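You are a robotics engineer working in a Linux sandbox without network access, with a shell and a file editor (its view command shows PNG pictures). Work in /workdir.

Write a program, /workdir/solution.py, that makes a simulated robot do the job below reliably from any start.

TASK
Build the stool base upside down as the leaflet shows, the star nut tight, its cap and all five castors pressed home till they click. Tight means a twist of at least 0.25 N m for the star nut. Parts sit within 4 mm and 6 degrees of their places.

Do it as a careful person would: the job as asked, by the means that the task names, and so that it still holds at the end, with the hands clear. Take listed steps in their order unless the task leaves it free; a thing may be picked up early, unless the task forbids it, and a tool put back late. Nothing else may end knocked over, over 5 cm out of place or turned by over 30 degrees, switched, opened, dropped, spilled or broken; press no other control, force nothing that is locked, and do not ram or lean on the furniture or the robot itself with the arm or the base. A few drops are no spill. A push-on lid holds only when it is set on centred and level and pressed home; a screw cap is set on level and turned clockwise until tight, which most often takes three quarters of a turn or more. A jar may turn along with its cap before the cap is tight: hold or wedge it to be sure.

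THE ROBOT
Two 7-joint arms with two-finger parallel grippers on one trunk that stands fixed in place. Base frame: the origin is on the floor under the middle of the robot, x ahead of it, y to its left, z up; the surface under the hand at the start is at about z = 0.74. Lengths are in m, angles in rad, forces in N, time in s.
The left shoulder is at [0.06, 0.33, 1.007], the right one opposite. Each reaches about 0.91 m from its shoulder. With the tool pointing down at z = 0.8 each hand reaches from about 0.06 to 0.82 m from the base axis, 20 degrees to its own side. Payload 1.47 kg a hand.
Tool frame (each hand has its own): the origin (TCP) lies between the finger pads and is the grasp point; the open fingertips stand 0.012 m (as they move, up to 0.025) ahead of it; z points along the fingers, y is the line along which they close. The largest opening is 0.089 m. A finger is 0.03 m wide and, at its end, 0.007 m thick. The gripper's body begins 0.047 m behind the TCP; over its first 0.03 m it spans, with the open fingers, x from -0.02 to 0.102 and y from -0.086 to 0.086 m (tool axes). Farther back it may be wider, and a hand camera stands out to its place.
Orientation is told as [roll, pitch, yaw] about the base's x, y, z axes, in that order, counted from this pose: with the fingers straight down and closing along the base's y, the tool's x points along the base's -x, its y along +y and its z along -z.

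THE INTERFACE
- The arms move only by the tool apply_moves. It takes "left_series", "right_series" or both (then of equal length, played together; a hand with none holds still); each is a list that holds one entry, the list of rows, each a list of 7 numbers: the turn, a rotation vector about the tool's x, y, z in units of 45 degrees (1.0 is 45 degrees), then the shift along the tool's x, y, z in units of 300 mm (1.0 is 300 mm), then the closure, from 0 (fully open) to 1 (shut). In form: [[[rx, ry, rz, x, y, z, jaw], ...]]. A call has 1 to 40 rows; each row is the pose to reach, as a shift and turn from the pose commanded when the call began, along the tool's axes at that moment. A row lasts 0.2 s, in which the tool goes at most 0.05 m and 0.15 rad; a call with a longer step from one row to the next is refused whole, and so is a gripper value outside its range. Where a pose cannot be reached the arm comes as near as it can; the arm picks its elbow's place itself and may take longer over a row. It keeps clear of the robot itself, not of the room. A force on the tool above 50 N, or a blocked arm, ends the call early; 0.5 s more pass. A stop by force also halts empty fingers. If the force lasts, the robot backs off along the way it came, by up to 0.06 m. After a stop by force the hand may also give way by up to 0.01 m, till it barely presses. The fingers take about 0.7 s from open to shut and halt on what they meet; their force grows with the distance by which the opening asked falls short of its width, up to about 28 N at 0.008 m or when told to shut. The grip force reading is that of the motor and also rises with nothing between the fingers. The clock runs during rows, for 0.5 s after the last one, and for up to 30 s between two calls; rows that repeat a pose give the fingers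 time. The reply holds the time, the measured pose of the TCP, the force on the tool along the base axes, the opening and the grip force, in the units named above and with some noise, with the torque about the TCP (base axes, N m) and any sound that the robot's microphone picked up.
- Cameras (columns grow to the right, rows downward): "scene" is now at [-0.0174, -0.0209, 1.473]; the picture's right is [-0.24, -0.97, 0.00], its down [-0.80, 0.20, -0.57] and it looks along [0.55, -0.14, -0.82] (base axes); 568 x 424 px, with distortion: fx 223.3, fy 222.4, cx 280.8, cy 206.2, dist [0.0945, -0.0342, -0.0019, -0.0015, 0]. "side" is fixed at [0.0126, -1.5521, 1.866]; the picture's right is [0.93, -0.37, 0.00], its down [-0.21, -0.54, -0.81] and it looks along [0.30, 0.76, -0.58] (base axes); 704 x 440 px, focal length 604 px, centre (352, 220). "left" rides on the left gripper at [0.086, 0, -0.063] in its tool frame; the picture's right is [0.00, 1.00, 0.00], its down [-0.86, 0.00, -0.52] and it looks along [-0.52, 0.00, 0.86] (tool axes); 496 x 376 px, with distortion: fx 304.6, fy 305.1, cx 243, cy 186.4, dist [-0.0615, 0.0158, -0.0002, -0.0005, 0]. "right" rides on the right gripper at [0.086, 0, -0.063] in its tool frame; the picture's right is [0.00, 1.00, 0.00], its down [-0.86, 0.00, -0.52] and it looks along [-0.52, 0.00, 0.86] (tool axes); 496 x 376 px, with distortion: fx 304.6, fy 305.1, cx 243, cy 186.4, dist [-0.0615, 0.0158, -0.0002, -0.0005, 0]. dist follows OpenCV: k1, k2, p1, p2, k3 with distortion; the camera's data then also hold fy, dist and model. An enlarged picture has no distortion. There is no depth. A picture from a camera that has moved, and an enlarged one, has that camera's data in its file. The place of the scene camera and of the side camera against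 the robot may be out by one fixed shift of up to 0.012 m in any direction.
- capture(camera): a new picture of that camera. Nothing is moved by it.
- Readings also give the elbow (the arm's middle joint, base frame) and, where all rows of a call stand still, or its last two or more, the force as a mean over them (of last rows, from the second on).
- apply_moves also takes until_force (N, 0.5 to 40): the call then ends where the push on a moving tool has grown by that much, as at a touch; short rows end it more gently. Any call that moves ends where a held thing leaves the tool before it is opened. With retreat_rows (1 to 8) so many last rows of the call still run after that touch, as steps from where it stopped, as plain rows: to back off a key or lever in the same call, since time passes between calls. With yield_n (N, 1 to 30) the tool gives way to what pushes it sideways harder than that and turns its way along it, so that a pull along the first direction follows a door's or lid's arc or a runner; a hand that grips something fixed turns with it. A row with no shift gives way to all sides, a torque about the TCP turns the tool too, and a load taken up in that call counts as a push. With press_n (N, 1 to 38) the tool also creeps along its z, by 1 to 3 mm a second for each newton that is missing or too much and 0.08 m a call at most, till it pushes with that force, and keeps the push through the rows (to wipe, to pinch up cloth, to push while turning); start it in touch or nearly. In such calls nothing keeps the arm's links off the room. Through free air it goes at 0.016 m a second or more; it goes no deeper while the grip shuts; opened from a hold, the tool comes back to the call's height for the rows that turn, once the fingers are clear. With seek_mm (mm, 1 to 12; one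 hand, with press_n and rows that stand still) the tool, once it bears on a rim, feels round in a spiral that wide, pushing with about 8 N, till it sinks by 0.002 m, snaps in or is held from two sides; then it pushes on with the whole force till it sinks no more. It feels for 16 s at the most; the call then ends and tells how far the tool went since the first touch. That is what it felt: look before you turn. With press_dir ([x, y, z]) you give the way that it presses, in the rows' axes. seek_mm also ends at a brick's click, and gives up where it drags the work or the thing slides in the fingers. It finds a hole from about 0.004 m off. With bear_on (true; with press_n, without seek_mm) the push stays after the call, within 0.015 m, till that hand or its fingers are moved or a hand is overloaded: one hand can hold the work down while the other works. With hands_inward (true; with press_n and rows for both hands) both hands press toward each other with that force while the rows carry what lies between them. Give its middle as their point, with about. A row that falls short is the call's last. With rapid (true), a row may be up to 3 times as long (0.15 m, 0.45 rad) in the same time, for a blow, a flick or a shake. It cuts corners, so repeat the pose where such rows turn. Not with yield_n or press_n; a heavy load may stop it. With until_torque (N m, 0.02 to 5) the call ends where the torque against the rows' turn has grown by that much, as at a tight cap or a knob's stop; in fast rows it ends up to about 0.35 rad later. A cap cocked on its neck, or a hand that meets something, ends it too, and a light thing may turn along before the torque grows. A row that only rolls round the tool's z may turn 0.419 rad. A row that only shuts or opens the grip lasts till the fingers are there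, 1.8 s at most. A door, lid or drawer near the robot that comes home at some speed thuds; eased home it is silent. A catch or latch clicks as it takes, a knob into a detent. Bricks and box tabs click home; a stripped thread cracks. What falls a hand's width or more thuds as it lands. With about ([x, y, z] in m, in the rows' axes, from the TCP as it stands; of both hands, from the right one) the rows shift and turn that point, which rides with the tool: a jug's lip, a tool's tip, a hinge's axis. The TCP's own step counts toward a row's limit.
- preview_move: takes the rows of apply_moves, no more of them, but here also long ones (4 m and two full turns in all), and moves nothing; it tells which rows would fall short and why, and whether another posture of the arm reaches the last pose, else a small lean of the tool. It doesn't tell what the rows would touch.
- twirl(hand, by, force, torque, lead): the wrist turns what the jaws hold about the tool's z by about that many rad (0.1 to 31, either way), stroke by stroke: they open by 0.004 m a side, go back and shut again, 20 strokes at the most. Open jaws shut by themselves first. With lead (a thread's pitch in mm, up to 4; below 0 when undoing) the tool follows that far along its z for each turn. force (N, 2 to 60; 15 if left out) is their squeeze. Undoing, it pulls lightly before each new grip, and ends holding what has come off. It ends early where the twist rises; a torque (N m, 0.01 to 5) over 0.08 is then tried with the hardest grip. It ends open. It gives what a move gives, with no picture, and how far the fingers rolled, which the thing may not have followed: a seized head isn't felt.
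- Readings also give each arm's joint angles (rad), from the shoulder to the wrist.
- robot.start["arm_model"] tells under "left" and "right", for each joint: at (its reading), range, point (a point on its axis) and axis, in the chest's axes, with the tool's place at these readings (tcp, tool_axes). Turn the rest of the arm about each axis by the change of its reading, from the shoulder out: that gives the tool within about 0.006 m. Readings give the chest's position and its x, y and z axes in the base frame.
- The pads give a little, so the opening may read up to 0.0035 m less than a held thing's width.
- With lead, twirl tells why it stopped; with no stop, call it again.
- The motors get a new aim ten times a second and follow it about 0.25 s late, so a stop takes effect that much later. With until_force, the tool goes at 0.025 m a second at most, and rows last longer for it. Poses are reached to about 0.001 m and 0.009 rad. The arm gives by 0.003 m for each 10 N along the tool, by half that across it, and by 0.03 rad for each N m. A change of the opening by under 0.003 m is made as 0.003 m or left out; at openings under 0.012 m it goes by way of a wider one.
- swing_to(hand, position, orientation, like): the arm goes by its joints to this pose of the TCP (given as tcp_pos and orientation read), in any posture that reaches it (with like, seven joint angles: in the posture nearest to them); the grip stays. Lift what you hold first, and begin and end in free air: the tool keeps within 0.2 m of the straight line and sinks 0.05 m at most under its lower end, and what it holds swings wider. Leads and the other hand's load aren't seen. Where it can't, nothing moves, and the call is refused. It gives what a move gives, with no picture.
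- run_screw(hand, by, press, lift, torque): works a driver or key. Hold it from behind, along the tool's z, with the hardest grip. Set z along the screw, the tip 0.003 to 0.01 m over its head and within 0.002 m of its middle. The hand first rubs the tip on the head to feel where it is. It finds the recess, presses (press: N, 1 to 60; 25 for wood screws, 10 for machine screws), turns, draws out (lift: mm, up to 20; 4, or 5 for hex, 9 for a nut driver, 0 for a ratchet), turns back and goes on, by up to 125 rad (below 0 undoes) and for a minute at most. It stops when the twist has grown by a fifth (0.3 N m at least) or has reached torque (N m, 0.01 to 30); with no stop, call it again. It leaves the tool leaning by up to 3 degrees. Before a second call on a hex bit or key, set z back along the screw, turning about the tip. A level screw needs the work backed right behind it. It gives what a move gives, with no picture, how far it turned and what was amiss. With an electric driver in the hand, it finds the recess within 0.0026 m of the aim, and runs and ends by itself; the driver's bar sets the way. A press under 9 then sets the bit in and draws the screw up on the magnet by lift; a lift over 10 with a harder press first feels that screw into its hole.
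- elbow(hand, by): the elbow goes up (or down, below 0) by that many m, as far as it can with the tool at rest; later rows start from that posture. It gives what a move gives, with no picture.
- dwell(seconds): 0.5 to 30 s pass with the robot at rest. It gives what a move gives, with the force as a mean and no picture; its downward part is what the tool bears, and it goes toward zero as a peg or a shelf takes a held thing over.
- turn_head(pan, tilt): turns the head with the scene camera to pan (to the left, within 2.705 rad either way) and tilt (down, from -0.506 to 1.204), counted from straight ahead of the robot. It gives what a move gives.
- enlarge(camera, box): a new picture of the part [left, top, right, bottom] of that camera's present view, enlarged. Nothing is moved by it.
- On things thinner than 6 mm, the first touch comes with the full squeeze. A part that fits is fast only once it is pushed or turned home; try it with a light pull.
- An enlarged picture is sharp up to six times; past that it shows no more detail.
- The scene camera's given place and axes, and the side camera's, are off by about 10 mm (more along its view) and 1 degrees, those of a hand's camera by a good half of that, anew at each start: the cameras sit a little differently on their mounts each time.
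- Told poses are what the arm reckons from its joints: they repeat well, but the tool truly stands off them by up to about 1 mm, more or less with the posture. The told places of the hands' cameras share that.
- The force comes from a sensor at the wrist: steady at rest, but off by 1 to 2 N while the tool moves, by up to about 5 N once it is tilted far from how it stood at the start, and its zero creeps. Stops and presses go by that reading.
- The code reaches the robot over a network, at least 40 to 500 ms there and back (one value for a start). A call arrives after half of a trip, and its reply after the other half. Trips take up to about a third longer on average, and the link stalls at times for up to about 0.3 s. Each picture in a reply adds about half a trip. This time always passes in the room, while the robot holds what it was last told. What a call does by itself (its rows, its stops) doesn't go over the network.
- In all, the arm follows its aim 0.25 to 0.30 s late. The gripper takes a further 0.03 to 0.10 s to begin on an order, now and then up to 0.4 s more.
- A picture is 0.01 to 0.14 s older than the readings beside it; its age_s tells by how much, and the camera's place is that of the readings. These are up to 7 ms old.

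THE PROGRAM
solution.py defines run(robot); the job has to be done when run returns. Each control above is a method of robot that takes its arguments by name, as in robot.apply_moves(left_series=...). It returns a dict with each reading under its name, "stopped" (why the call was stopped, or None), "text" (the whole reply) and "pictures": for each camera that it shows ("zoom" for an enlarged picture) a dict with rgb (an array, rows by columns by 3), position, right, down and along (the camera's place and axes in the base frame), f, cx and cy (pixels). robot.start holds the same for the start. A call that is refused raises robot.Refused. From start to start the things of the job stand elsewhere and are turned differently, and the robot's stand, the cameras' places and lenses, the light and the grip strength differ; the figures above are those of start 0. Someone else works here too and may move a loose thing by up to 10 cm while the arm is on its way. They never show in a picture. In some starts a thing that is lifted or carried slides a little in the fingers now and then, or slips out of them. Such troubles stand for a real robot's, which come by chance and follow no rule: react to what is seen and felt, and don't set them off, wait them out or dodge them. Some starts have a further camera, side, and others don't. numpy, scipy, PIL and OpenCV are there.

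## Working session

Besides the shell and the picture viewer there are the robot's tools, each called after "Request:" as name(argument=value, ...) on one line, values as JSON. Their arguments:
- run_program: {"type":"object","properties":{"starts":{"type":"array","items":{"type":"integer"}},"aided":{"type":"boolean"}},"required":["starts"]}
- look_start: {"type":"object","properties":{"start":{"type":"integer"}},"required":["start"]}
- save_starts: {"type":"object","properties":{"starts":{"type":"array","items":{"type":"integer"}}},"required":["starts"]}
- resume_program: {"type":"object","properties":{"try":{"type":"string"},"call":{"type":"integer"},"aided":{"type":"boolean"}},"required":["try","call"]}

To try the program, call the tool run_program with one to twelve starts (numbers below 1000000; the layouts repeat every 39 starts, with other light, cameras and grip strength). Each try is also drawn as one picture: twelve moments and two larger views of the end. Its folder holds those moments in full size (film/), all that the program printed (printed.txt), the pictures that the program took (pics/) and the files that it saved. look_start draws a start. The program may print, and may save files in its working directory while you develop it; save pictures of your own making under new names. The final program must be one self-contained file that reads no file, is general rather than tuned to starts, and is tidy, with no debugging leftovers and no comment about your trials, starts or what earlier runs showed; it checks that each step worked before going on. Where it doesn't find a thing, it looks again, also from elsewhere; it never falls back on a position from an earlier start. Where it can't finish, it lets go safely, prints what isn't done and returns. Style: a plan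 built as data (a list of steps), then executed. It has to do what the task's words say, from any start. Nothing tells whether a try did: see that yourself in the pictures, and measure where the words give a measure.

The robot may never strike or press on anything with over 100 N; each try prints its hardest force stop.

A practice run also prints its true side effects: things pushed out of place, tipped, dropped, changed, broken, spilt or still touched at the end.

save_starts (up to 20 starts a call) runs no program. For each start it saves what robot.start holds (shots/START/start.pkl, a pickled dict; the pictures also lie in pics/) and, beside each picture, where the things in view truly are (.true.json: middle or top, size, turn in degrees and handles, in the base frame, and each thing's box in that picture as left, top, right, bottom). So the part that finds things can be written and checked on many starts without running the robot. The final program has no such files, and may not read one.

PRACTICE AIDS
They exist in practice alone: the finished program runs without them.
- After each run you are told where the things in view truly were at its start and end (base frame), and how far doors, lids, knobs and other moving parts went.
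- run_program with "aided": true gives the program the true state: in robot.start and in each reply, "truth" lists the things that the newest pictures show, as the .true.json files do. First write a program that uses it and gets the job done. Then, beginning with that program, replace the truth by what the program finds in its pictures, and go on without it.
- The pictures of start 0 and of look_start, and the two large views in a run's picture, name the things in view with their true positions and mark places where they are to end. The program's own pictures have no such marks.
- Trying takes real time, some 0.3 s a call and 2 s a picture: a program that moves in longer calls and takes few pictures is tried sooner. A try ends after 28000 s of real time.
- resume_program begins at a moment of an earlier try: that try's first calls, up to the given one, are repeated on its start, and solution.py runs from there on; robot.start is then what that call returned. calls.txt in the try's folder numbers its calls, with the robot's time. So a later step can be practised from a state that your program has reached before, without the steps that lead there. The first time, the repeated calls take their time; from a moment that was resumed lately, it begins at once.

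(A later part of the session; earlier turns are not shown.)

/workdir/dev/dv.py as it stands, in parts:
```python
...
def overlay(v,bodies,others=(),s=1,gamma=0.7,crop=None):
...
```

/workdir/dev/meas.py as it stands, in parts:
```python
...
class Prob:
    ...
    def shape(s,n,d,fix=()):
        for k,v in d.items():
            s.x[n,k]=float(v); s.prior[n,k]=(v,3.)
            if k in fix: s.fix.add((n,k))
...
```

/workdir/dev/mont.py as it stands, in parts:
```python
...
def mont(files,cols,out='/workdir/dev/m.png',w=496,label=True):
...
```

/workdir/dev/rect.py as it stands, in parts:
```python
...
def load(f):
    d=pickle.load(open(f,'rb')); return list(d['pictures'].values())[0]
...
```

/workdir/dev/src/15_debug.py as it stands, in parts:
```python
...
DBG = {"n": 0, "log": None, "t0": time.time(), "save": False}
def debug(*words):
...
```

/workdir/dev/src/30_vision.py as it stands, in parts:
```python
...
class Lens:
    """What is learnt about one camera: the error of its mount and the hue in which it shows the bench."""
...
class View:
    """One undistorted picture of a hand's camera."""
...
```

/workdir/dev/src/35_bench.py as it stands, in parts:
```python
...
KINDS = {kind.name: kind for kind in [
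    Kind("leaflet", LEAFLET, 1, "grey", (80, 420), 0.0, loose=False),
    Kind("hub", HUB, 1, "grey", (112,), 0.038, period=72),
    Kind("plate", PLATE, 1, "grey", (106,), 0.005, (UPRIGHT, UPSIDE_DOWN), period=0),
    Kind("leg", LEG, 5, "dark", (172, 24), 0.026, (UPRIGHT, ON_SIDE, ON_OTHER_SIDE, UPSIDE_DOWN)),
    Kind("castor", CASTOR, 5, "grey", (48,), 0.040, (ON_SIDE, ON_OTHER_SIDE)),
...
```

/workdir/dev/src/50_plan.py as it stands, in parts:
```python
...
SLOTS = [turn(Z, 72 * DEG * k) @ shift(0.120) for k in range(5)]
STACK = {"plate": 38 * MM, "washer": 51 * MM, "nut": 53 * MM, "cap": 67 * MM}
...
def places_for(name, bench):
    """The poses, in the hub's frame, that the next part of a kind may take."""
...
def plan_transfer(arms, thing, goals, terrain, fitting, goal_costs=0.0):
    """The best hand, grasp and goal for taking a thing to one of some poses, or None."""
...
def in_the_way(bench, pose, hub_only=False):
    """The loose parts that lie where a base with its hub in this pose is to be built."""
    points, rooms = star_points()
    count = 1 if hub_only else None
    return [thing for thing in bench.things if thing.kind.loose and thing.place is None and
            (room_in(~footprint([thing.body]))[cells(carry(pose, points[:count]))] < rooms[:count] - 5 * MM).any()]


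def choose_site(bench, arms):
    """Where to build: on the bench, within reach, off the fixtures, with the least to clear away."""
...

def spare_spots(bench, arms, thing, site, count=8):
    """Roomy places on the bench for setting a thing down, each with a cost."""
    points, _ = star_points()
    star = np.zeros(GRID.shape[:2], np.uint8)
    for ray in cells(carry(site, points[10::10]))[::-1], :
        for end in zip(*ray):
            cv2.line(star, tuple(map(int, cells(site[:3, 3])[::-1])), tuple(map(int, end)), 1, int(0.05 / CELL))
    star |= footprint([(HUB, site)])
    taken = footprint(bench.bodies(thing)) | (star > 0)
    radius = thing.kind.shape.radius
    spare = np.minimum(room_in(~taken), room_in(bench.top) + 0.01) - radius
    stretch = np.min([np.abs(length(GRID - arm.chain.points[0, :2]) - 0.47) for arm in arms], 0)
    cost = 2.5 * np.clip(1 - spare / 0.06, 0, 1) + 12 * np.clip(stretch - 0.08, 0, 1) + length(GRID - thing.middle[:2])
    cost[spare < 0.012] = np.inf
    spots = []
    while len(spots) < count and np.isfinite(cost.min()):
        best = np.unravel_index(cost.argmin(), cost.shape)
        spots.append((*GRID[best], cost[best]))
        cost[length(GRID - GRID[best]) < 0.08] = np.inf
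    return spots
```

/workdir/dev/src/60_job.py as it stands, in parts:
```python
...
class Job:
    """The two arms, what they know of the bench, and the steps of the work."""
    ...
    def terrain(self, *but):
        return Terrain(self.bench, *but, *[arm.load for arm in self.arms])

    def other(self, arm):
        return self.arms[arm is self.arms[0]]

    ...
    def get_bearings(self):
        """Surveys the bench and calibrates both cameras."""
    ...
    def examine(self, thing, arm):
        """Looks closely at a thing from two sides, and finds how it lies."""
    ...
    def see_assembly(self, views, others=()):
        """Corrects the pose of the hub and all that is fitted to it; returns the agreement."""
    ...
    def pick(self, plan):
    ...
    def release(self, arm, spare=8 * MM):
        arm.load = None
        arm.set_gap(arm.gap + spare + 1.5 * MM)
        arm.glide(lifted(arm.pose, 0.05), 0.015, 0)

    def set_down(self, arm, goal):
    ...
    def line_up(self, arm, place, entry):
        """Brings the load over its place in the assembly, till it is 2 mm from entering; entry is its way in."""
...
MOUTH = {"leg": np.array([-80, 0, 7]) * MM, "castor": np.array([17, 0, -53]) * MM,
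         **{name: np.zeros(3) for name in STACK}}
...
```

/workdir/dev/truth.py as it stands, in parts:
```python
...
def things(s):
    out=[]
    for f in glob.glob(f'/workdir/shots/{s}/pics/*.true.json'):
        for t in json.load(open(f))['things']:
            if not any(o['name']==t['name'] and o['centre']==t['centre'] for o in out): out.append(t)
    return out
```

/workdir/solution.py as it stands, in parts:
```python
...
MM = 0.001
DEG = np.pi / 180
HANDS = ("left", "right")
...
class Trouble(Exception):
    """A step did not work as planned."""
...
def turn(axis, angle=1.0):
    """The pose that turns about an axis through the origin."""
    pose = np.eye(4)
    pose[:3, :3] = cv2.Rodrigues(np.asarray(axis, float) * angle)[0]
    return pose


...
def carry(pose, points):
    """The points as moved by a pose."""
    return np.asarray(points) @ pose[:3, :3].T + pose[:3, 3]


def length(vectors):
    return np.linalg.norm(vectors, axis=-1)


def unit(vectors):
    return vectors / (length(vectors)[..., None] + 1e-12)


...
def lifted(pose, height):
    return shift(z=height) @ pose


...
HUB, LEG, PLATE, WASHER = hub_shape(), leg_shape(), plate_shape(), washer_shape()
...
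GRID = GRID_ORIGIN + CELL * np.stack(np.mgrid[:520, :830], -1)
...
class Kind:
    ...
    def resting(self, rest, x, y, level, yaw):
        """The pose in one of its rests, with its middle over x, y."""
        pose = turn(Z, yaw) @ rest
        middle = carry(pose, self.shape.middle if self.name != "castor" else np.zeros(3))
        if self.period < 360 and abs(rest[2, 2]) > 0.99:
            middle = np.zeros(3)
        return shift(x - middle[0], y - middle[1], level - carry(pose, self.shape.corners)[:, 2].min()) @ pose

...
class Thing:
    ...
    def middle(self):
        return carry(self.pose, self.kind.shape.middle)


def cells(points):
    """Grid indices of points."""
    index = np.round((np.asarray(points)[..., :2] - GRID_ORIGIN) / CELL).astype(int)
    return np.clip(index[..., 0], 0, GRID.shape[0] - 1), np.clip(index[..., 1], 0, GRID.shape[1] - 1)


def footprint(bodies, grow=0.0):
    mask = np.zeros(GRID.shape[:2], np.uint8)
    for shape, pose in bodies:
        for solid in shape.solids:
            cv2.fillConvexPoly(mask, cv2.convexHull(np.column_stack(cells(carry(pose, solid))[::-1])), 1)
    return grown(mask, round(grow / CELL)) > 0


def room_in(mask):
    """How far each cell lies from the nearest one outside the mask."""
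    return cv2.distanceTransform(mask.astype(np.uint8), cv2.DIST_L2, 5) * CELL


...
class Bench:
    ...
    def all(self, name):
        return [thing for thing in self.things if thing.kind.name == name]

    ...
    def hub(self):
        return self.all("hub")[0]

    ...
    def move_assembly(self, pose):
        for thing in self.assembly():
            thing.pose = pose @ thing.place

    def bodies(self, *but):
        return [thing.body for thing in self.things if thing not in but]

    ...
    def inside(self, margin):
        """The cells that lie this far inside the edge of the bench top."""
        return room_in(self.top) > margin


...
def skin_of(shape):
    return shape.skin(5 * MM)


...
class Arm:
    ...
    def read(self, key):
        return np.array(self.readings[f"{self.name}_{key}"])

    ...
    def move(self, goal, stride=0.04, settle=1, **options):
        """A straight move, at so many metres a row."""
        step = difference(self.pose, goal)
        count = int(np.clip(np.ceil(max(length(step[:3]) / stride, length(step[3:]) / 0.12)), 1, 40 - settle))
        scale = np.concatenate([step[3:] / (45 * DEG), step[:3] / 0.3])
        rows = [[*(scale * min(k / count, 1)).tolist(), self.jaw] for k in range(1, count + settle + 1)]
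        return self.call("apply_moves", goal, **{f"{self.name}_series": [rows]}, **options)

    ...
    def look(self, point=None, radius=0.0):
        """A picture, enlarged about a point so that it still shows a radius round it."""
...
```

```bash
cd /workdir/dev; cat src/60_job.py exp3.py dv.py build.py truth.py mont.py
```

```text
# ------------------------------------------------------------------------------------------------ job

SURVEY = {"left": [(0.42, 0.12), (0.70, 0.12), (0.70, 0.40), (0.42, 0.40)],
          "right": [(0.42, -0.48), (0.70, -0.48), (0.70, -0.18), (0.42, -0.18)]}
STRAIGHT_DOWN = 31 * DEG        # the lean at which a hand's camera looks straight down
IN_FINGERS = np.array([4 * MM, 1 * MM, 1.5 * MM, 1 * DEG, 4 * DEG, 3 * DEG])
SHIFTED = np.array([5 * MM, 5 * MM, 0.3 * MM, 0.05 * DEG, 0.05 * DEG, 3 * DEG])


class Job:
    """The two arms, what they know of the bench, and the steps of the work."""

    def __init__(self, robot):
        readings = dict(robot.start)
        self.arms = [Arm(robot, name, readings) for name in HANDS]
        self.bench = Bench(0.74)
        self.site = None

    # -- getting about

    def terrain(self, *but):
        return Terrain(self.bench, *but, *[arm.load for arm in self.arms])

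    def other(self, arm):
        return self.arms[arm is self.arms[0]]

    def park(self, arm):
        if apart(arm.pose, arm.rest) > 0.02:
            arm.travel(arm.rest, self.bench, self.terrain())

    def travel(self, arm, goal):
        self.park(self.other(arm))
        arm.travel(goal, self.bench, self.terrain())

    def viewpoints(self, arm, point, distance, *but):
        """Tool poses from which the camera sees a point freely, the directions of sight, and their costs."""
        terrain = self.terrain(*but)
        poses = np.array([camera_on(point, distance, yaw * DEG, lean * DEG)
                          for yaw in range(0, 360, 30) for lean in (45, 31, 15, 0, -15)])
        sights = (poses @ CAMERA_MOUNT)[:, :3, 2]
        joints, costs = arm.reach(poses, terrain, 0.03)
        costs += self.terrain().crowding(shift(z=-0.015) @ poses, [WIDEST]) + 0.8 * length(sights[:, :2])
        rays = point - sights[:, None] * np.linspace(0.015, distance, 30)[:, None]
        costs += 2.0 * (rays[..., 2] < terrain.maps[6][cells(rays)]).any(1)
        return poses, sights, costs + 0.12 * length(joints - arm.read("joint angles"))

    # -- seeing

    def photograph_bench(self):
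        views = []
        for arm in self.arms:
            self.park(self.other(arm))
            arm.set_gap(WIDEST)
            for x, y in SURVEY[arm.name]:
                self.travel(arm, camera_on([x, y, self.bench.level], 0.42, 0.0, STRAIGHT_DOWN))
                views.append(arm.look())
            if arm.lens.bench_hue is None:
                arm.lens.bench_hue = learn_bench_hue(views[-4:], self.bench.level)
        return views

    def calibrate_camera(self, arm, survey):
        """Sees the hub from all sides, and works out from that how the camera sits on the hand."""
        hub = self.bench.hub
        poses, _, costs = self.viewpoints(arm, hub.middle, 0.21, hub)
        offsets = (poses @ CAMERA_MOUNT)[:, :3, :3].reshape(len(poses), -1)
        views = [view for view in survey if view.lens is arm.lens and view.shows(view.project(hub.middle), 40)]
        novelty = np.full(len(poses), 2.5)
        for _ in range(5):
            best = np.argmin(np.where(costs < 3.5, costs, np.inf) * 0.3 - novelty)
            novelty = np.minimum(novelty, length(offsets - offsets[best]) + length(poses[:, :3, 2] - poses[best, :3, 2]))
            self.travel(arm, poses[best])
            views.append(arm.look(hub.middle, 0.095))
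        guesses = [lifted(hub.pose, z * MM) @ turn(Z, yaw * DEG) for z in (-14, -7, 0, 7, 14) for yaw in (-3, 0, 3)]
        fits = [(view, *locate(alone(HUB), guesses, [view], 0.04, LEVEL, keep=2)) for view in views]
        for view, pose, agreement in fits:
            debug_fit("cal", [view], [(HUB, pose)])
        good = [(view, pose) for view, pose, agreement in fits if agreement > 0.45]
        if len(good) < 4:
            raise Trouble("the hub was not seen well enough to calibrate on")
        error, pose, misses = calibrate(*zip(*good), self.bench.level)
        debug("calibration", arm.name, (difference(np.eye(4), error) * 1000).round(1), pose[:3, 3], misses.round(1), np.round([f[2] for f in fits], 2))
        if np.sort(misses)[-2] > 2.0:
            raise Trouble("the views of the hub disagree")
        arm.lens.error, hub.pose = error, pose
        return pose[2, 3]

    def get_bearings(self):
        """Surveys the bench and calibrates both cameras."""
        bench = self.bench
        views = self.photograph_bench()
        bench.things = []
        bench.find_top(views, 25)
        for name in ("leaflet", "hub"):
            bench.find(KINDS[name], views, calibrated=False)
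        if not bench.all("hub"):
            raise Trouble("the hub was not found")
        bench.level = np.mean([self.calibrate_camera(arm, views) for arm in self.arms[::-1]])
        bench.hub.pose[2, 3], bench.hub.place = bench.level, np.eye(4)
        bench.find_top(views, 8)
        self.take_stock(views)

    def take_stock(self, views):
        self.bench.things = self.bench.assembly()
        for kind in KINDS.values():
            self.bench.find(kind, views)

    def examine(self, thing, arm):
        """Looks closely at a thing from two sides, and finds how it lies."""
        kind, bench = thing.kind, self.bench
        arm.set_gap(WIDEST) if arm.gap < 0.08 else None
        radius = kind.shape.radius + 0.012
        poses, sights, costs = self.viewpoints(arm, thing.middle, 0.17 + 0.5 * kind.shape.radius, thing)
        views = []
        for _ in range(2):
            best = costs.argmin()
            if np.isinf(costs[best]):
                break
            self.travel(arm, poses[best])
            views.append(arm.look(thing.middle, radius))
            costs = costs + 6 * np.clip(0.65 - length(sights - sights[best]), 0, 1)
        others = bench.bodies(thing)
        x, y = carry(thing.pose, np.zeros(3) if kind.name == "castor" else kind.shape.middle)[:2]
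        pose, agreement = locate(alone(kind.shape), [thing.pose] + bench.guesses(kind, x, y), views, 0.012, RESTING, others)
        free, better = fit(alone(kind.shape), pose, views, LOOSE, others, (2, 1.5, 1, 0.7))
        debug("examine", kind.name, carry(pose, kind.shape.middle), round(tilt_of(pose) / DEG), agreement, "free", better, (difference(pose, free) * 1000).round(1))
        thing.pose = pose
        debug_fit("exam", views, [thing.body], others)

    def see_assembly(self, views, others=()):
        """Corrects the pose of the hub and all that is fitted to it; returns the agreement."""
        bench = self.bench
        members = [(thing.kind.shape, thing.place) for thing in bench.assembly()]
        loose = [thing.body for thing in bench.things if thing.place is None]
        pose, agreement = fit(members, bench.hub.pose, views, SHIFTED, loose)
        debug("assembly", (difference(bench.hub.pose, pose) * 1000).round(2), agreement)
        bench.move_assembly(pose)
        debug_fit("base", views, [t.body for t in bench.assembly()], loose)
        return agreement

    def see_load(self, arm, view):
        """Corrects the pose of the load in the fingers; returns the agreement."""
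        thing = arm.load
        pose, agreement = fit(alone(thing.kind.shape), thing.pose, [view], IN_FINGERS, self.bench.bodies(thing),
                              axes=view.tool[:3, :3])
        debug("load", (difference(view.tool, pose @ inv(arm.hold)) * 1000).round(2), agreement)
        thing.pose, arm.hold = pose, inv(view.tool) @ pose
        debug_fit("load", [view], [thing.body], self.bench.bodies(thing))
        return agreement

    # -- handling

    def pick(self, plan):
        arm, thing, grasp = plan.arm, plan.thing, plan.grasp
        debug("pick", thing.kind.name, arm.name, "cost", plan.cost, "lean", lean_of(thing.pose @ grasp.tool) / DEG, lean_of(grasp.tool) / DEG, "open", grasp.opening, carry(inv(grasp.tool), np.zeros(3)))
        self.travel(arm, lifted(thing.pose @ grasp.tool, 0.07))
        view = arm.look(thing.middle, thing.kind.shape.radius + 0.012)
        pose, agreement = fit(alone(thing.kind.shape), thing.pose, [view], SHIFTED, self.bench.bodies(thing))
        debug("hover", (difference(thing.pose, pose) * 1000).round(2), agreement)
        thing.pose = pose
        debug_fit("hover", [view], [thing.body], self.bench.bodies(thing))
        arm.set_gap(grasp.opening)
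        goal = thing.pose @ grasp.tool
        arm.glide(lifted(goal, 0.035), 0.02, 0)
        reply = arm.move(goal, 0.004, until_force=6)
        if reply["stopped"]:
            raise Trouble(f"the fingers met something on their way down to the {thing.kind.name}")
        arm.set_gap(0.0)
        if abs(arm.gap + 1.5 * MM - grasp.width) > 4 * MM:
            raise Trouble(f"the fingers did not close on the {thing.kind.name}")
        arm.load, arm.hold = thing, inv(arm.pose) @ thing.pose
        arm.glide(lifted(arm.pose, 0.03), 0.01)
        self.see_load(arm, arm.look(thing.middle, thing.kind.shape.radius + 0.012))

    def release(self, arm, spare=8 * MM):
        arm.load = None
        arm.set_gap(arm.gap + spare + 1.5 * MM)
        arm.glide(lifted(arm.pose, 0.05), 0.015, 0)

    def set_down(self, arm, goal):
        self.travel(arm, lifted(goal @ inv(arm.hold), 0.03))
        self.see_load(arm, arm.look(arm.load.middle, arm.load.kind.shape.radius + 0.012))
        arm.glide(lifted(goal @ inv(arm.hold), 0.006), 0.01)
        arm.move(lifted(goal @ inv(arm.hold), -0.003), 0.001, until_force=3)
        thing = arm.load
        self.release(arm)
        thing.pose = goal

    def line_up(self, arm, place, entry):
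        """Brings the load over its place in the assembly, till it is 2 mm from entering; entry is its way in."""
        thing = arm.load
        self.travel(arm, lifted(self.bench.hub.pose @ place @ inv(arm.hold), entry + 0.02))
        for height in (0.008, 0.002, 0.002, 0.002):
            mate = carry(self.bench.hub.pose @ place, MOUTH[thing.kind.name])
            view = arm.look(mate + [0, 0, entry], 0.045 if thing.kind.name != "plate" else 0.09)
            self.see_load(arm, view)
            self.see_assembly([view])
            if thing.kind.name != "leg":
                place = spun_like(place, inv(self.bench.hub.pose) @ thing.pose, MOUTH[thing.kind.name])
            goal = lifted(self.bench.hub.pose @ place, entry + height)
            miss = carry(thing.pose, MOUTH[thing.kind.name]) - carry(goal, MOUTH[thing.kind.name])
            debug("line up", (miss * 1000).round(2), (difference(goal, thing.pose)[3:] / DEG).round(2))
            if length(miss[:2]) < 0.15 * MM and abs(miss[2]) < 1 * MM and length(difference(goal, thing.pose)[3:]) < 0.5 * DEG:
                break
            arm.glide(goal @ inv(arm.hold), 0.01, 2)
        return place


MOUTH = {"leg": np.array([-80, 0, 7]) * MM, "castor": np.array([17, 0, -53]) * MM,
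         **{name: np.zeros(3) for name in STACK}}


def spun_like(place, pose, pivot):
    """A place, turned about the upright line through a pivot so that it heads like a pose."""
    return turned_at(place, turn(Z, rotvec(pose @ inv(place))[2]), carry(place, pivot))


def run(robot):
    DBG.update(log=open("log.txt","w"),save=True)
    job=Job(robot); job.get_bearings()
    b=job.bench; job.site=choose_site(b,job.arms)
    debug("way",[(t.kind.name,t.middle) for t in in_the_way(b,job.site)])
    pickle.dump(dict(level=b.level,top=b.top,things=[(t.kind.name,t.pose,t.place) for t in b.things],lenses=[(a.lens.error,a.lens.bench_hue) for a in job.arms],start={k:v for k,v in robot.start.items() if k!='pictures'}),open('state.pkl','wb'))
    debug('real',time.time()-DBG['t0'])
    # hub test
    goals=[shift(0.0,-0.01)@b.hub.pose@turn(Z,20*DEG)]
    plan=plan_transfer(job.arms,b.hub,goals,job.terrain(b.hub),False)
    job.pick(plan); plan.arm.call('dwell',seconds=1); job.set_down(plan.arm,goals[0])
    job.examine(b.hub,plan.arm)
    legs=[]
    for leg in b.all('leg'):
        places=[p for p in places_for('leg',b) if not (footprint([(LEG,b.hub.pose@p)],0.005)&footprint(b.bodies(b.hub,leg))).any()]
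        plan=plan_transfer(job.arms,leg,[b.hub.pose@p for p in places],job.terrain(leg),True)
        if plan: legs.append((plan.cost,plan,places[plan.goal]))
        debug('leg',plan and plan.cost,time.time()-DBG['t0'])
    _,plan,place=min(legs,key=lambda x:x[0]); arm=plan.arm
    job.pick(plan); job.line_up(arm,place,0.031)
    arm.move(lifted(arm.pose,-0.012),0.001,until_force=4)
    arm.move(lifted(arm.pose,-0.024),0.002,until_force=6)
    arm.call('dwell',seconds=1)
    job.release(arm); arm.look()
import glob,pickle,time,os
for _f in sorted(glob.glob('/workdir/dev/src/*.py')): exec(compile(open(_f).read(),_f,'exec'))
from mont import mont
def pk(f,lens,gap=0.0889):
    z=pickle.load(open(f,'rb'));v=View(z['pictures']['zoom'],lens,gap);v.truth=z.get('truth',[]);return v
def overlay(v,bodies,others=(),s=1,gamma=0.7,crop=None):
    im=(255*(v.rgb[:,:,::-1]/255)**gamma).astype(np.uint8).copy()
    if s!=1: im=cv2.resize(im,None,fx=s,fy=s,interpolation=cv2.INTER_CUBIC)
    px=np.zeros((0,2))
    if bodies:
        _,px,_=visible_edges(v,bodies,others)
        for p in px: cv2.circle(im,tuple((((p+.5)*s-.5)*16).astype(int)),8,(0,255,0),-1,cv2.LINE_AA,4)
    if crop and len(px):
        c=(px.min(0)+px.max(0))/2*s;r=max((px.max(0)-px.min(0))*[1,1.32])*s*crop/2
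        im=cv2.getRectSubPix(im,(int(2*r),int(2*r/1.32)),tuple(map(float,c)))
    return im
import glob,sys
s=''.join(open(f).read() for f in sorted(glob.glob('/workdir/dev/src/*.py')))
for f in sys.argv[1:]: s+=open(f).read()
open('/workdir/solution.py','w').write(s); compile(s,'s','exec')
import json,glob,pickle
import numpy as np
def things(s):
    out=[]
    for f in glob.glob(f'/workdir/shots/{s}/pics/*.true.json'):
        for t in json.load(open(f))['things']:
            if not any(o['name']==t['name'] and o['centre']==t['centre'] for o in out): out.append(t)
    return out
import sys,cv2,numpy as np,os
def mont(files,cols,out='/workdir/dev/m.png',w=496,label=True):
    ims=[]
    for f in files:
        im=cv2.imread(f) if isinstance(f,str) else f
        h=int(w*0.758)
        s=min(w/im.shape[1],h/im.shape[0]); im=cv2.resize(im,None,fx=s,fy=s,interpolation=cv2.INTER_AREA if s<1 else cv2.INTER_CUBIC)
        c=np.zeros((h,w,3),np.uint8); c[:min(h,im.shape[0]),:min(w,im.shape[1])]=im[:h,:w]
        if label and isinstance(f,str): cv2.putText(c,os.path.basename(f)[:-4],(3,12),0,0.45,(0,255,255),1)
        ims.append(c)
    while len(ims)%cols: ims.append(np.zeros_like(ims[0]))
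    cv2.imwrite(out,np.vstack([np.hstack(ims[i:i+cols]) for i in range(0,len(ims),cols)]))
if __name__=='__main__': mont(sys.argv[3:],int(sys.argv[1]),w=int(sys.argv[2]))
```

```bash
cd /workdir; ls runs runs/008_start8 | head -90; ls runs/008_start8/film; ls pics | head; cat runs/008_start8/printed.txt | head
```

```text
runs:
002_start1
004_start2
005_start2
006_start5
007_start0
007_start10
007_start14
007_start16
007_start2
007_start6
008_start8

runs/008_start8:
calls.txt
f0006_cal.pkl
f0009_cal.pkl
f0027_cal.pkl
f0030_cal.pkl
f0033_cal.pkl
f0036_cal.pkl
f0039_cal.pkl
f0042_cal.pkl
f0045_cal.pkl
f0050_cal.pkl
f0053_cal.pkl
f0056_cal.pkl
f0059_cal.pkl
f0062_cal.pkl
f0065_hover.pkl
f0071_load.pkl
f0076_load.pkl
f0084_exam.pkl
f0087_exam.pkl
f0090_hover.pkl
f0096_load.pkl
f0100_base.pkl
f0100_load.pkl
f0102_base.pkl
f0102_load.pkl
f0104_base.pkl
f0104_load.pkl
f0106_base.pkl
f0106_load.pkl
film
film.png
log.txt
pics
printed.txt
solution.py
state.pkl
v0006.pkl
v0009.pkl
v0012.pkl
v0015.pkl
v0021.pkl
v0024.pkl
v0027.pkl
v0030.pkl
v0033.pkl
v0036.pkl
v0039.pkl
v0042.pkl
v0045.pkl
v0050.pkl
v0053.pkl
v0056.pkl
v0059.pkl
v0062.pkl
v0065.pkl
v0071.pkl
v0076.pkl
v0084.pkl
v0087.pkl
v0090.pkl
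v0096.pkl
v0100.pkl
v0102.pkl
v0104.pkl
v0106.pkl
v0113.pkl
00_0s.png
01_17s.png
02_28s.png
03_48s.png
04_59s.png
05_79s.png
06_93s.png
07_115s.png
08_142s.png
09_167s.png
10_192s.png
11_222s.png
```

```bash
cd /workdir/dev; cat >> dv.py <<'EOF'
def vv(run,n):
    z=pickle.load(open(f'{run}/v{n:04d}.pkl','rb'));p=dict(z['picture']);p['rgb']=cv2.imdecode(p['rgb'],1)
    v=View(p,Lens(z['error'],z['hue']),z['gap']);v.truth=z['truth'];v.number=n;v.hand=z['hand'];return v
def show(run,ns,cols=3,w=496,s=1,gamma=0.7,raw=False):
    ims=[]
    for n in ns:
        v=vv(run,n);bodies=[];others=[]
        for f in sorted(glob.glob(f'{run}/f{n:04d}_*.pkl')):
            z=pickle.load(open(f,'rb'));bodies+=[(KINDS[a].shape,p) for a,p in z['bodies']]
        im=overlay(v,[] if raw else bodies,s=s,gamma=gamma);cv2.putText(im,str(n),(3,14),0,0.5,(0,255,255),1);ims.append(im)
    mont(ims,cols,w=w)
EOF
cat > sh.py <<'EOF'
import sys
from dv import *
run=sys.argv[1]
if not os.path.isdir(run): run=sorted(glob.glob(f'/workdir/runs/*{run}'))[-1]
ns=[int(a) for a in sys.argv[2:] if a.isdigit()]
o=dict(a.split('=') for a in sys.argv[2:] if '=' in a)
show(run,ns,cols=int(o.get('c',3)),w=int(o.get('w',496)),s=int(o.get('s',1)),raw='raw' in o,gamma=float(o.get('g',0.7)))
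EOF
python3 sh.py 008_start8 65 90 96 100 106 113
```

```text
(no output)
```

View /workdir/dev/m.png

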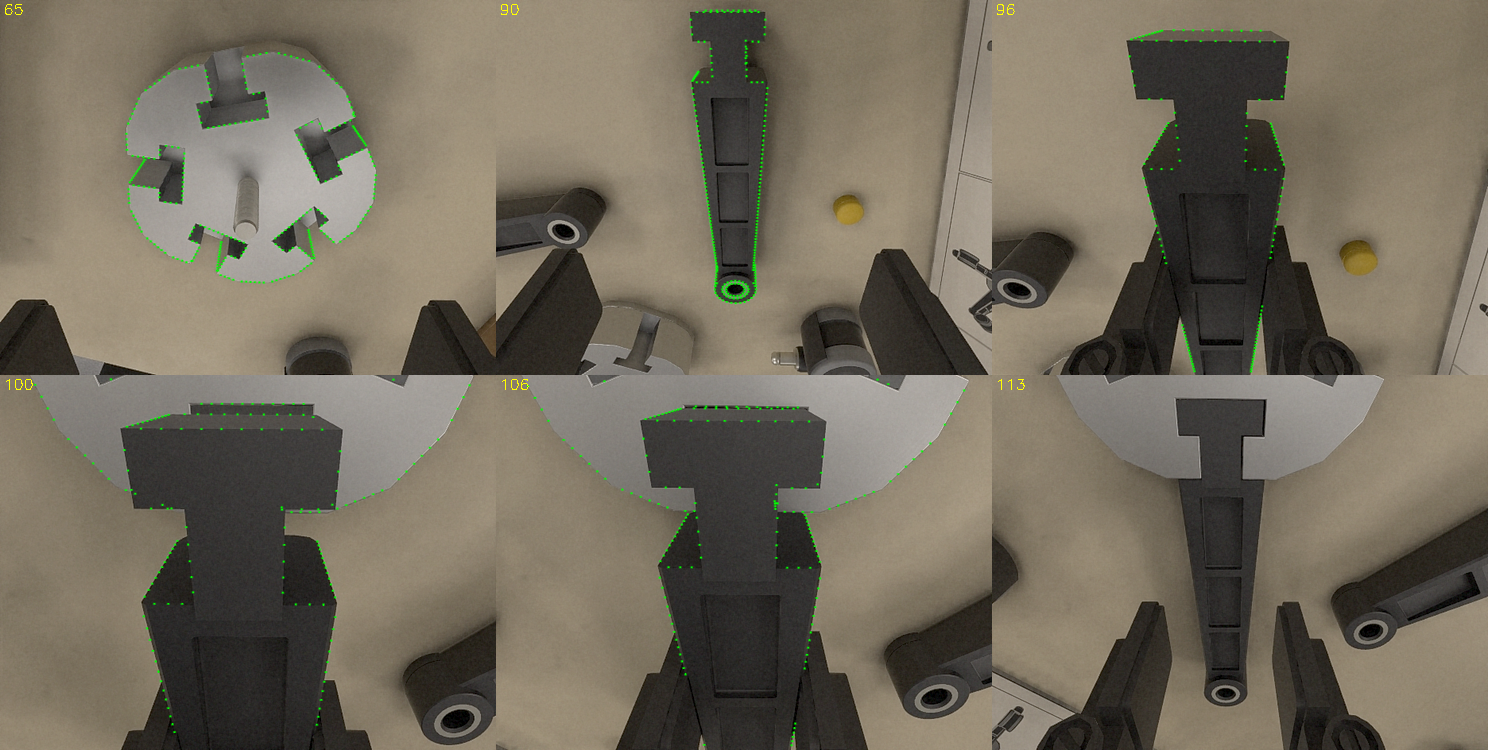

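View /workdir/runs/008_start8/film/11_222s.png

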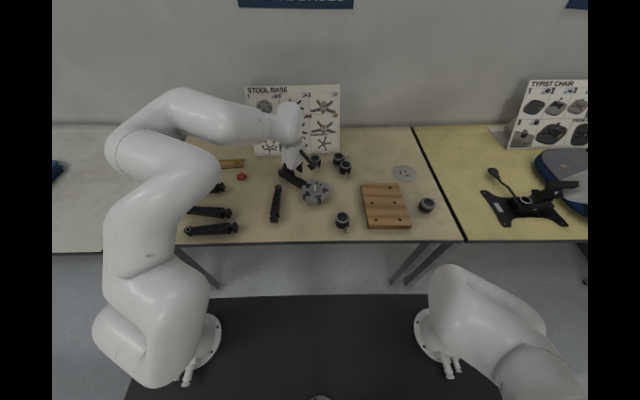

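```bash
cd /workdir/dev; head -5 ../runs/008_start8/calls.txt | cut -c1-200; tail -3 ../runs/008_start8/calls.txt | cut -c1-300; nproc; python3 - <<'EOF'
from truth import things
for s in (8,5):
    for t in things(s): print({k:v for k,v in t.items() if k!='box'})
    print()
EOF
```

```text
1 3.4 s swing_to
2 4.7 s apply_moves
3 6.0 s apply_moves
4 11.2 s swing_to
5 12.5 s apply_moves
111 219.7 s apply_moves
112 221.4 s apply_moves
113 221.8 s enlarge
2
{'name': 'base hub', 'centre': [0.559, 0.015, 0.778], 'size': [0.117, 0.119, 0.076], 'yaw': -113.0, 'tilt': 0, 'foot_top_z': [0.74, 0.816]}
{'name': 'base leg', 'centre': [0.391, 0.383, 0.759], 'size': [0.178, 0.032, 0.038], 'yaw': 93.0, 'tilt': 0, 'foot_top_z': [0.74, 0.778]}
{'name': 'base leg', 'centre': [0.471, 0.421, 0.759], 'size': [0.178, 0.032, 0.038], 'yaw': 81.0, 'tilt': 0, 'foot_top_z': [0.74, 0.778]}
{'name': 'base leg', 'centre': [0.586, 0.477, 0.759], 'size': [0.178, 0.032, 0.038], 'yaw': 94.0, 'tilt': 0, 'foot_top_z': [0.74, 0.778]}
{'name': 'base leg', 'centre': [0.687, 0.169, 0.759], 'size': [0.178, 0.032, 0.038], 'yaw': -99.0, 'tilt': 0, 'foot_top_z': [0.74, 0.778]}
{'name': 'base leg', 'centre': [0.51, 0.162, 0.759], 'size': [0.178, 0.032, 0.038], 'yaw': 0.0, 'tilt': 0, 'foot_top_z': [0.74, 0.778]}
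{'name': 'clamp plate', 'centre': [0.684, -0.413, 0.747], 'size': [0.108, 0.108, 0.013], 'yaw': -173.0, 'tilt': 0, 'foot_top_z': [0.74, 0.753]}
{'name': 'hub washer', 'centre': [0.754, 0.371, 0.759], 'size': [0.03, 0.03, 0.002], 'yaw': -85.0, 'tilt': 0, 'foot_top_z': [0.758, 0.76]}
{'name': 'star nut', 'centre': [0.665, 0.333, 0.747], 'size': [0.042, 0.04, 0.014], 'yaw': 176.0, 'tilt': 0, 'foot_top_z': [0.74, 0.754]}
{'name': 'thread cap', 'centre': [0.758, 0.131, 0.746], 'size': [0.018, 0.018, 0.012], 'yaw': -139.0, 'tilt': 0, 'foot_top_z': [0.74, 0.752]}
{'name': 'grey castor', 'centre': [0.488, -0.448, 0.764], 'size': [0.051, 0.048, 0.078], 'yaw': -155.0, 'tilt': 90, 'foot_top_z': [0.74, 0.788]}
{'name': 'grey castor', 'centre': [0.688, -0.132, 0.764], 'size': [0.051, 0.048, 0.078], 'yaw': 65.0, 'tilt': 90, 'foot_top_z': [0.74, 0.788]}
{'name': 'grey castor', 'centre': [0.405, -0.097, 0.764], 'size': [0.051, 0.048, 0.078], 'yaw': 89.0, 'tilt': 90, 'foot_top_z': [0.74, 0.788]}
{'name': 'grey castor', 'centre': [0.731, 0.004, 0.764], 'size': [0.051, 0.048, 0.078], 'yaw': 78.0, 'tilt': 90, 'foot_top_z': [0.74, 0.788]}
{'name': 'grey castor', 'centre': [0.759, -0.124, 0.764], 'size': [0.051, 0.048, 0.078], 'yaw': -175.0, 'tilt': 90, 'foot_top_z': [0.74, 0.788]}
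{'name': 'castor block', 'centre': [0.496, -0.275, 0.754], 'size': [0.16, 0.21, 0.028], 'yaw': -90.0, 'tilt': 0, 'foot_top_z': [0.74, 0.768]}

{'name': 'base hub', 'centre': [0.604, 0.048, 0.778], 'size': [0.117, 0.119, 0.076], 'yaw': -166.0, 'tilt': 0, 'foot_top_z': [0.74, 0.816]}
{'name': 'base leg', 'centre': [0.371, 0.406, 0.759], 'size': [0.178, 0.032, 0.038], 'yaw': 87.0, 'tilt': 0, 'foot_top_z': [0.74, 0.778]}
{'name': 'base leg', 'centre': [0.441, 0.38, 0.759], 'size': [0.178, 0.032, 0.038], 'yaw': -86.0, 'tilt': 0, 'foot_top_z': [0.74, 0.778]}
{'name': 'base leg', 'centre': [0.598, 0.162, 0.759], 'size': [0.178, 0.032, 0.038], 'yaw': -4.0, 'tilt': 0, 'foot_top_z': [0.74, 0.778]}
{'name': 'base leg', 'centre': [0.516, 0.401, 0.759], 'size': [0.178, 0.032, 0.038], 'yaw': 99.0, 'tilt': 0, 'foot_top_z': [0.74, 0.778]}
{'name': 'base leg', 'centre': [0.604, 0.304, 0.759], 'size': [0.178, 0.032, 0.038], 'yaw': 77.0, 'tilt': 0, 'foot_top_z': [0.74, 0.778]}
{'name': 'clamp plate', 'centre': [0.618, -0.373, 0.747], 'size': [0.108, 0.108, 0.013], 'yaw': 176.0, 'tilt': 0, 'foot_top_z': [0.74, 0.753]}
{'name': 'hub washer', 'centre': [0.684, 0.29, 0.759], 'size': [0.03, 0.03, 0.002], 'yaw': -90.0, 'tilt': 0, 'foot_top_z': [0.758, 0.76]}
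{'name': 'star nut', 'centre': [0.793, 0.44, 0.747], 'size': [0.042, 0.04, 0.014], 'yaw': 29.0, 'tilt': 0, 'foot_top_z': [0.74, 0.754]}
{'name': 'thread cap', 'centre': [0.68, 0.48, 0.746], 'size': [0.018, 0.018, 0.012], 'yaw': -137.0, 'tilt': 180, 'foot_top_z': [0.74, 0.752]}
{'name': 'grey castor', 'centre': [0.595, -0.094, 0.764], 'size': [0.051, 0.048, 0.078], 'yaw': -28.0, 'tilt': 90, 'foot_top_z': [0.74, 0.788]}
{'name': 'grey castor', 'centre': [0.483, -0.49, 0.764], 'size': [0.051, 0.048, 0.078], 'yaw': 172.0, 'tilt': 90, 'foot_top_z': [0.74, 0.788]}
{'name': 'grey castor', 'centre': [0.431, -0.036, 0.764], 'size': [0.051, 0.048, 0.078], 'yaw': -114.0, 'tilt': 90, 'foot_top_z': [0.74, 0.788]}
{'name': 'grey castor', 'centre': [0.544, -0.202, 0.764], 'size': [0.051, 0.048, 0.078], 'yaw': 5.0, 'tilt': 90, 'foot_top_z': [0.74, 0.788]}
{'name': 'grey castor', 'centre': [0.346, -0.387, 0.78], 'size': [0.051, 0.048, 0.078], 'yaw': 15.0, 'tilt': 27, 'foot_top_z': [0.734, 0.827]}
{'name': 'castor block', 'centre': [0.438, -0.329, 0.754], 'size': [0.16, 0.21, 0.028], 'yaw': -90.0, 'tilt': 0, 'foot_top_z': [0.74, 0.768]}
```

```bash
cd /workdir/dev; python3 - <<'EOF'
s=open('src/50_plan.py').read()
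i=s.index('def spare_spots')
s=s[:i]+'''def finished_base(site):
    """The bodies of the hub, its legs and the plate as they will stand."""
    return [(HUB, site), (PLATE, lifted(site, STACK["plate"]))] + [(LEG, site @ slot) for slot in SLOTS]


def spare_places(bench, arms, thing, site):
    """Poses on the bench, roomy and within easy reach, in which a thing may be set aside; and their costs."""
    kind = thing.kind
    taken = footprint(bench.bodies(thing)) | footprint(finished_base(site), 0.012)
    taken |= length(GRID - site[:2, 3]) < 0.15
    room = np.minimum(room_in(~taken), room_in(bench.top) + 0.02)
    shoulders = np.array([arm.chain.points[0, :2] for arm in arms])
    stretch = np.min([np.abs(length(GRID - shoulder) - 0.45) for shoulder in shoulders], 0)
    merit = np.minimum(room, kind.shape.radius + 0.05) - 0.5 * np.clip(stretch - 0.08, 0, 1)
    merit -= 0.03 * length(GRID - thing.middle[:2])
    merit[~bench.inside(0.04)] = -np.inf
    poses, costs = [], []
    for _ in range(14):
        best = np.unravel_index(merit.argmax(), merit.shape)
        spot = GRID[best]
        merit[length(GRID - spot) < 0.07] = -np.inf
        outward = unit(spot - shoulders[length(shoulders - spot).argmin()])
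        for rest, yaw in itertools.product(kind.rests, np.arange(0, 360, 30) * DEG):
            pose = kind.resting(rest, *spot, bench.level, yaw)
            points = carry(pose, skin_of(kind.shape))
            spare = room[cells(points)].min()
            if spare > 0.008 and bench.inside(0.015)[cells(points)].all():
                upset = 0.0 if kind.name == "castor" else 4 * (1 - pose[2, 2])
                poses.append(pose)
                costs.append(2.5 * max(1 - spare / 0.05, 0) + 12 * max(stretch[best] - 0.08, 0) + upset
                             + 0.8 * pose[:2, 2] @ outward + length(spot - thing.middle[:2]))
    return poses, np.array(costs)
'''
open('src/50_plan.py','w').write(s)
s=open('src/60_job.py').read()
i=s.index('MOUTH = {')
s=s[:i].rstrip()+'''

    def open_places(self, thing):
        """The places in the assembly that a part may take, where nothing loose lies in its way."""
        bench = self.bench
        places = places_for(thing.kind.name, bench)
        if thing.kind.name != "leg":
            return places
        loose = footprint([other.body for other in bench.things if other.place is None and other is not thing], 0.006)
        return [place for place in places if not (loose & footprint([(LEG, bench.hub.pose @ place)])).any()]

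    def set_aside(self, thing):
        goals, costs = spare_places(self.bench, self.arms, thing, self.site)
        plan = plan_transfer(self.arms, thing, goals, self.terrain(thing), False, costs)
        if plan is None:
            raise Trouble(f"no way to move the {thing.kind.name}")
        self.pick(plan)
        self.set_down(plan.arm, goals[plan.goal])

    def make_room(self):
        bench = self.bench
        self.site = choose_site(bench, self.arms)
        for thing in in_the_way(bench, self.site, True):
            self.set_aside(thing)
        for thing in in_the_way(bench, self.site):
            if thing.kind.name != "leg":
                self.set_aside(thing)
        if self.site is not bench.hub.pose:
            goals = [self.site @ turn(Z, 72 * DEG * k) for k in range(5)]
            plan = plan_transfer(self.arms, bench.hub, goals, self.terrain(bench.hub), False)
            self.pick(plan)
            self.set_down(plan.arm, goals[plan.goal])
            self.examine(bench.hub, plan.arm)

    def fetch(self, name):
        bench = self.bench
        for _ in range(8):
            plans = []
            for thing in bench.all(name):
                if thing.place is None and (places := self.open_places(thing)):
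                    plan = plan_transfer(self.arms, thing, [bench.hub.pose @ place for place in places], self.terrain(thing), True)
                    debug("plan", name, thing.middle, plan and plan.cost)
                    if plan:
                        plans.append((plan.cost, plan, places[plan.goal]))
            if plans:
                _, plan, place = min(plans, key=lambda item: item[0])
                if name != "leg":
                    self.examine(plan.thing, plan.arm)
                self.pick(plan)
                return plan.arm, place
            self.set_aside([thing for thing in bench.all(name) if thing.place is None][0])

    def shortfall(self, arm, place):
        return (arm.load.pose[:3, 3] - (self.bench.hub.pose @ place)[:3, 3])[2]

    def press(self, arm, force, rows=5, **options):
        down = (arm.pose[:3, :3].T @ -Z).tolist()
        return arm.move(arm.pose, settle=rows, press_n=force, press_dir=down, **options)

    def fit_part(self, name):
        arm, place = self.fetch(name)
        thing = arm.load
        place = self.line_up(arm, place, ENTRY[name])
        arm.move(lifted(arm.pose, -self.shortfall(arm, place) - 2 * MM), 0.0015, until_force=4)
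        debug("short", self.shortfall(arm, place))
        if self.shortfall(arm, place) > ENTRY[name] - 2 * MM and name != "nut":
            self.press(arm, 8, seek_mm=3)
            debug("short", self.shortfall(arm, place))
            arm.move(lifted(arm.pose, -self.shortfall(arm, place) - 2 * MM), 0.0015, until_force=4)
        debug("short", self.shortfall(arm, place))
        arm.look(carry(thing.pose, MOUTH[name]), 0.05)
        debug_state(self, name + "_in")
        if name == "nut":
            return arm, place
        if name in ("cap", "castor"):
            self.press(arm, 28, 12)
            debug("short", self.shortfall(arm, place))
        self.release(arm)
        thing.place = place
        self.bench.move_assembly(self.bench.hub.pose)
        self.see_assembly([arm.look(thing.middle, thing.kind.shape.radius + 0.02)])
        debug_state(self, name + "_done")


ENTRY = {"leg": 31 * MM, "castor": 22 * MM, **{name: 76 * MM - height for name, height in STACK.items()}}
'''+s[i:]
s=s.replace("length(miss[:2]) < 0.15 * MM","length(miss[:2]) < 0.45 * MM")
open('src/60_job.py','w').write(s)
s=open('src/15_debug.py').read()
s+='''def debug_state(job, tag):
    if not DBG["save"]:
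        return
    b = job.bench
    st = dict(n=DBG["n"], level=b.level, top=np.packbits(b.top), site=job.site,
              things=[dict(t.__dict__, kind=t.kind.name) for t in b.things],
              arms=[dict(error=a.lens.error, hue=a.lens.bench_hue, pose=a.pose, jaw=a.jaw, hold=a.hold, load=b.things.index(a.load) if a.load else None) for a in job.arms],
              start={k: v for k, v in job.arms[0].robot.start.items() if k in ("arm_model", "chest position", "chest axes")},
              readings={k: v for k, v in job.arms[0].readings.items() if k not in ("pictures", "truth", "arm_model")},
              optics={h: dict(job.arms[0].robot.start["pictures"][h], rgb=job.arms[0].robot.start["pictures"][h]["rgb"].shape) for h in HANDS})
    pickle.dump(st, open(f"s{DBG['n']:04d}_{tag}.pkl", "wb"))
    debug("STATE", DBG["n"], tag, "real", round(time.time() - DBG["t0"]))


def debug_restore(robot, blob):
    import base64, zlib
    st = pickle.loads(zlib.decompress(base64.b64decode(blob))) if isinstance(blob, str) else blob
    class Again:
        Refused = getattr(robot, "Refused", Exception)
        start = {**st["readings"], **st["start"], "pictures": {h: dict(p, rgb=np.zeros(p["rgb"], np.uint8)) for h, p in st["optics"].items()}}
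        def __getattr__(self, name):
            return getattr(robot, name)
    job = Job(Again())
    b = job.bench
    b.level, job.site = st["level"], st["site"]
    b.top = np.unpackbits(st["top"])[:b.top.size].reshape(b.top.shape) > 0
    b.things = [Thing(**dict(t, kind=KINDS[t["kind"]])) for t in st["things"]]
    for a, z in zip(job.arms, st["arms"]):
        a.lens.error, a.lens.bench_hue, a.pose, a.jaw, a.hold = z["error"], z["hue"], z["pose"], z["jaw"], z["hold"]
        a.load = None if z["load"] is None else b.things[z["load"]]
    DBG["n"] = st["n"]
    return job


'''
open('src/15_debug.py','w').write(s)
EOF
cat > build.py <<'EOF'
import glob,sys,zlib,base64
s=''.join(open(f).read() for f in sorted(glob.glob('/workdir/dev/src/*.py')))
for f in sys.argv[1:]:
    if f.endswith('.pkl'): s+='\nSTATE="'+base64.b64encode(zlib.compress(open(f,'rb').read())).decode()+'"\n'
    else: s+='\n\n'+open(f).read()
open('/workdir/solution.py','w').write(s); compile(s,'s','exec')
EOF
cat > exp4.py <<'EOF'
def run(robot):
    import traceback
    DBG.update(log=open("log.txt","w"),save=True)
    try:
        job=Job(robot); job.get_bearings(); debug_state(job,'bearings')
        job.make_room(); debug_state(job,'room')
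        for name in ['leg']*5+['plate','washer']: job.fit_part(name)
        arm,place=job.fit_part('nut')
    except Exception: debug(traceback.format_exc()); print(traceback.format_exc()[-600:])
EOF
cat > t.py <<'EOF'
from dv import *
st=pickle.load(open('/workdir/runs/008_start8/state.pkl','rb'))
class R: start=st['start']
job=Job(R); b=job.bench; b.level=st['level']; b.top=st['top']; b.things=[Thing(KINDS[n],p,pl) for n,p,pl in st['things']]
site=choose_site(b,job.arms)
for t in b.things:
    if t.kind.loose:
        t0=time.time(); g,c=spare_places(b,job.arms,t,site); t1=time.time()
        p=plan_transfer(job.arms,t,g,job.terrain(t),False,c); t2=time.time()
        q=None
        if t is not b.hub: q=plan_transfer(job.arms,t,[site@x for x in places_for(t.kind.name,b)],job.terrain(t),True) if t.kind.name!='castor' else None
        debug(t.kind.name,len(g),p and p.cost,p and g[p.goal][:3,3],q and q.cost,q and q.arm.name,round(t1-t0,1),round(t2-t1,1))
EOF
python3 t.py
```

```text
site 0.54 0.05 0 2.857 stay 4.216
hub 47 1.118 [0.422  0.59   0.7397] None None 0.5 2.7
plate 168 1.365 [ 0.622  -0.456   0.7397] 0.5355 right 0.6 2.2
leg 54 1.049 [0.494  0.264  0.7397] 0.1329 left 0.7 2.2
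leg 54 0.919 [0.494  0.264  0.7397] 0.1343 right 0.6 1.5
leg 78 0.4342 [0.4    0.5219 0.7397] 0.1532 left 0.7 1.4
leg 158 0.1497 [0.49   0.4221 0.7397] 0.1323 left 0.9 1.5
leg 203 0.2704 [0.518  0.596  0.7397] 0.1328 left 0.9 1.5
castor 232 -0.4808 [ 0.488  -0.454   0.7633] None None 0.7 5.3
castor 226 0.08843 [0.474  0.26   0.7633] None None 0.7 5.6
castor 234 0.6673 [0.494  0.602  0.7633] None None 0.7 5.8
castor 234 0.8516 [ 0.398  -0.486   0.7633] None None 0.7 4.9
castor 227 2.345 [ 0.398  -0.486   0.7633] None None 0.7 4.5
nut 336 0.1677 [0.546  0.32   0.7397] 0.04622 left 0.9 1.8
washer 168 None None 0.2091 left 0.5 1.6
cap 504 1.347 [0.584  0.322  0.7397] 1.873 left 1.2 2.9
```

```bash
cd /workdir/dev; python3 build.py exp4.py
```

```text
(no output)
```

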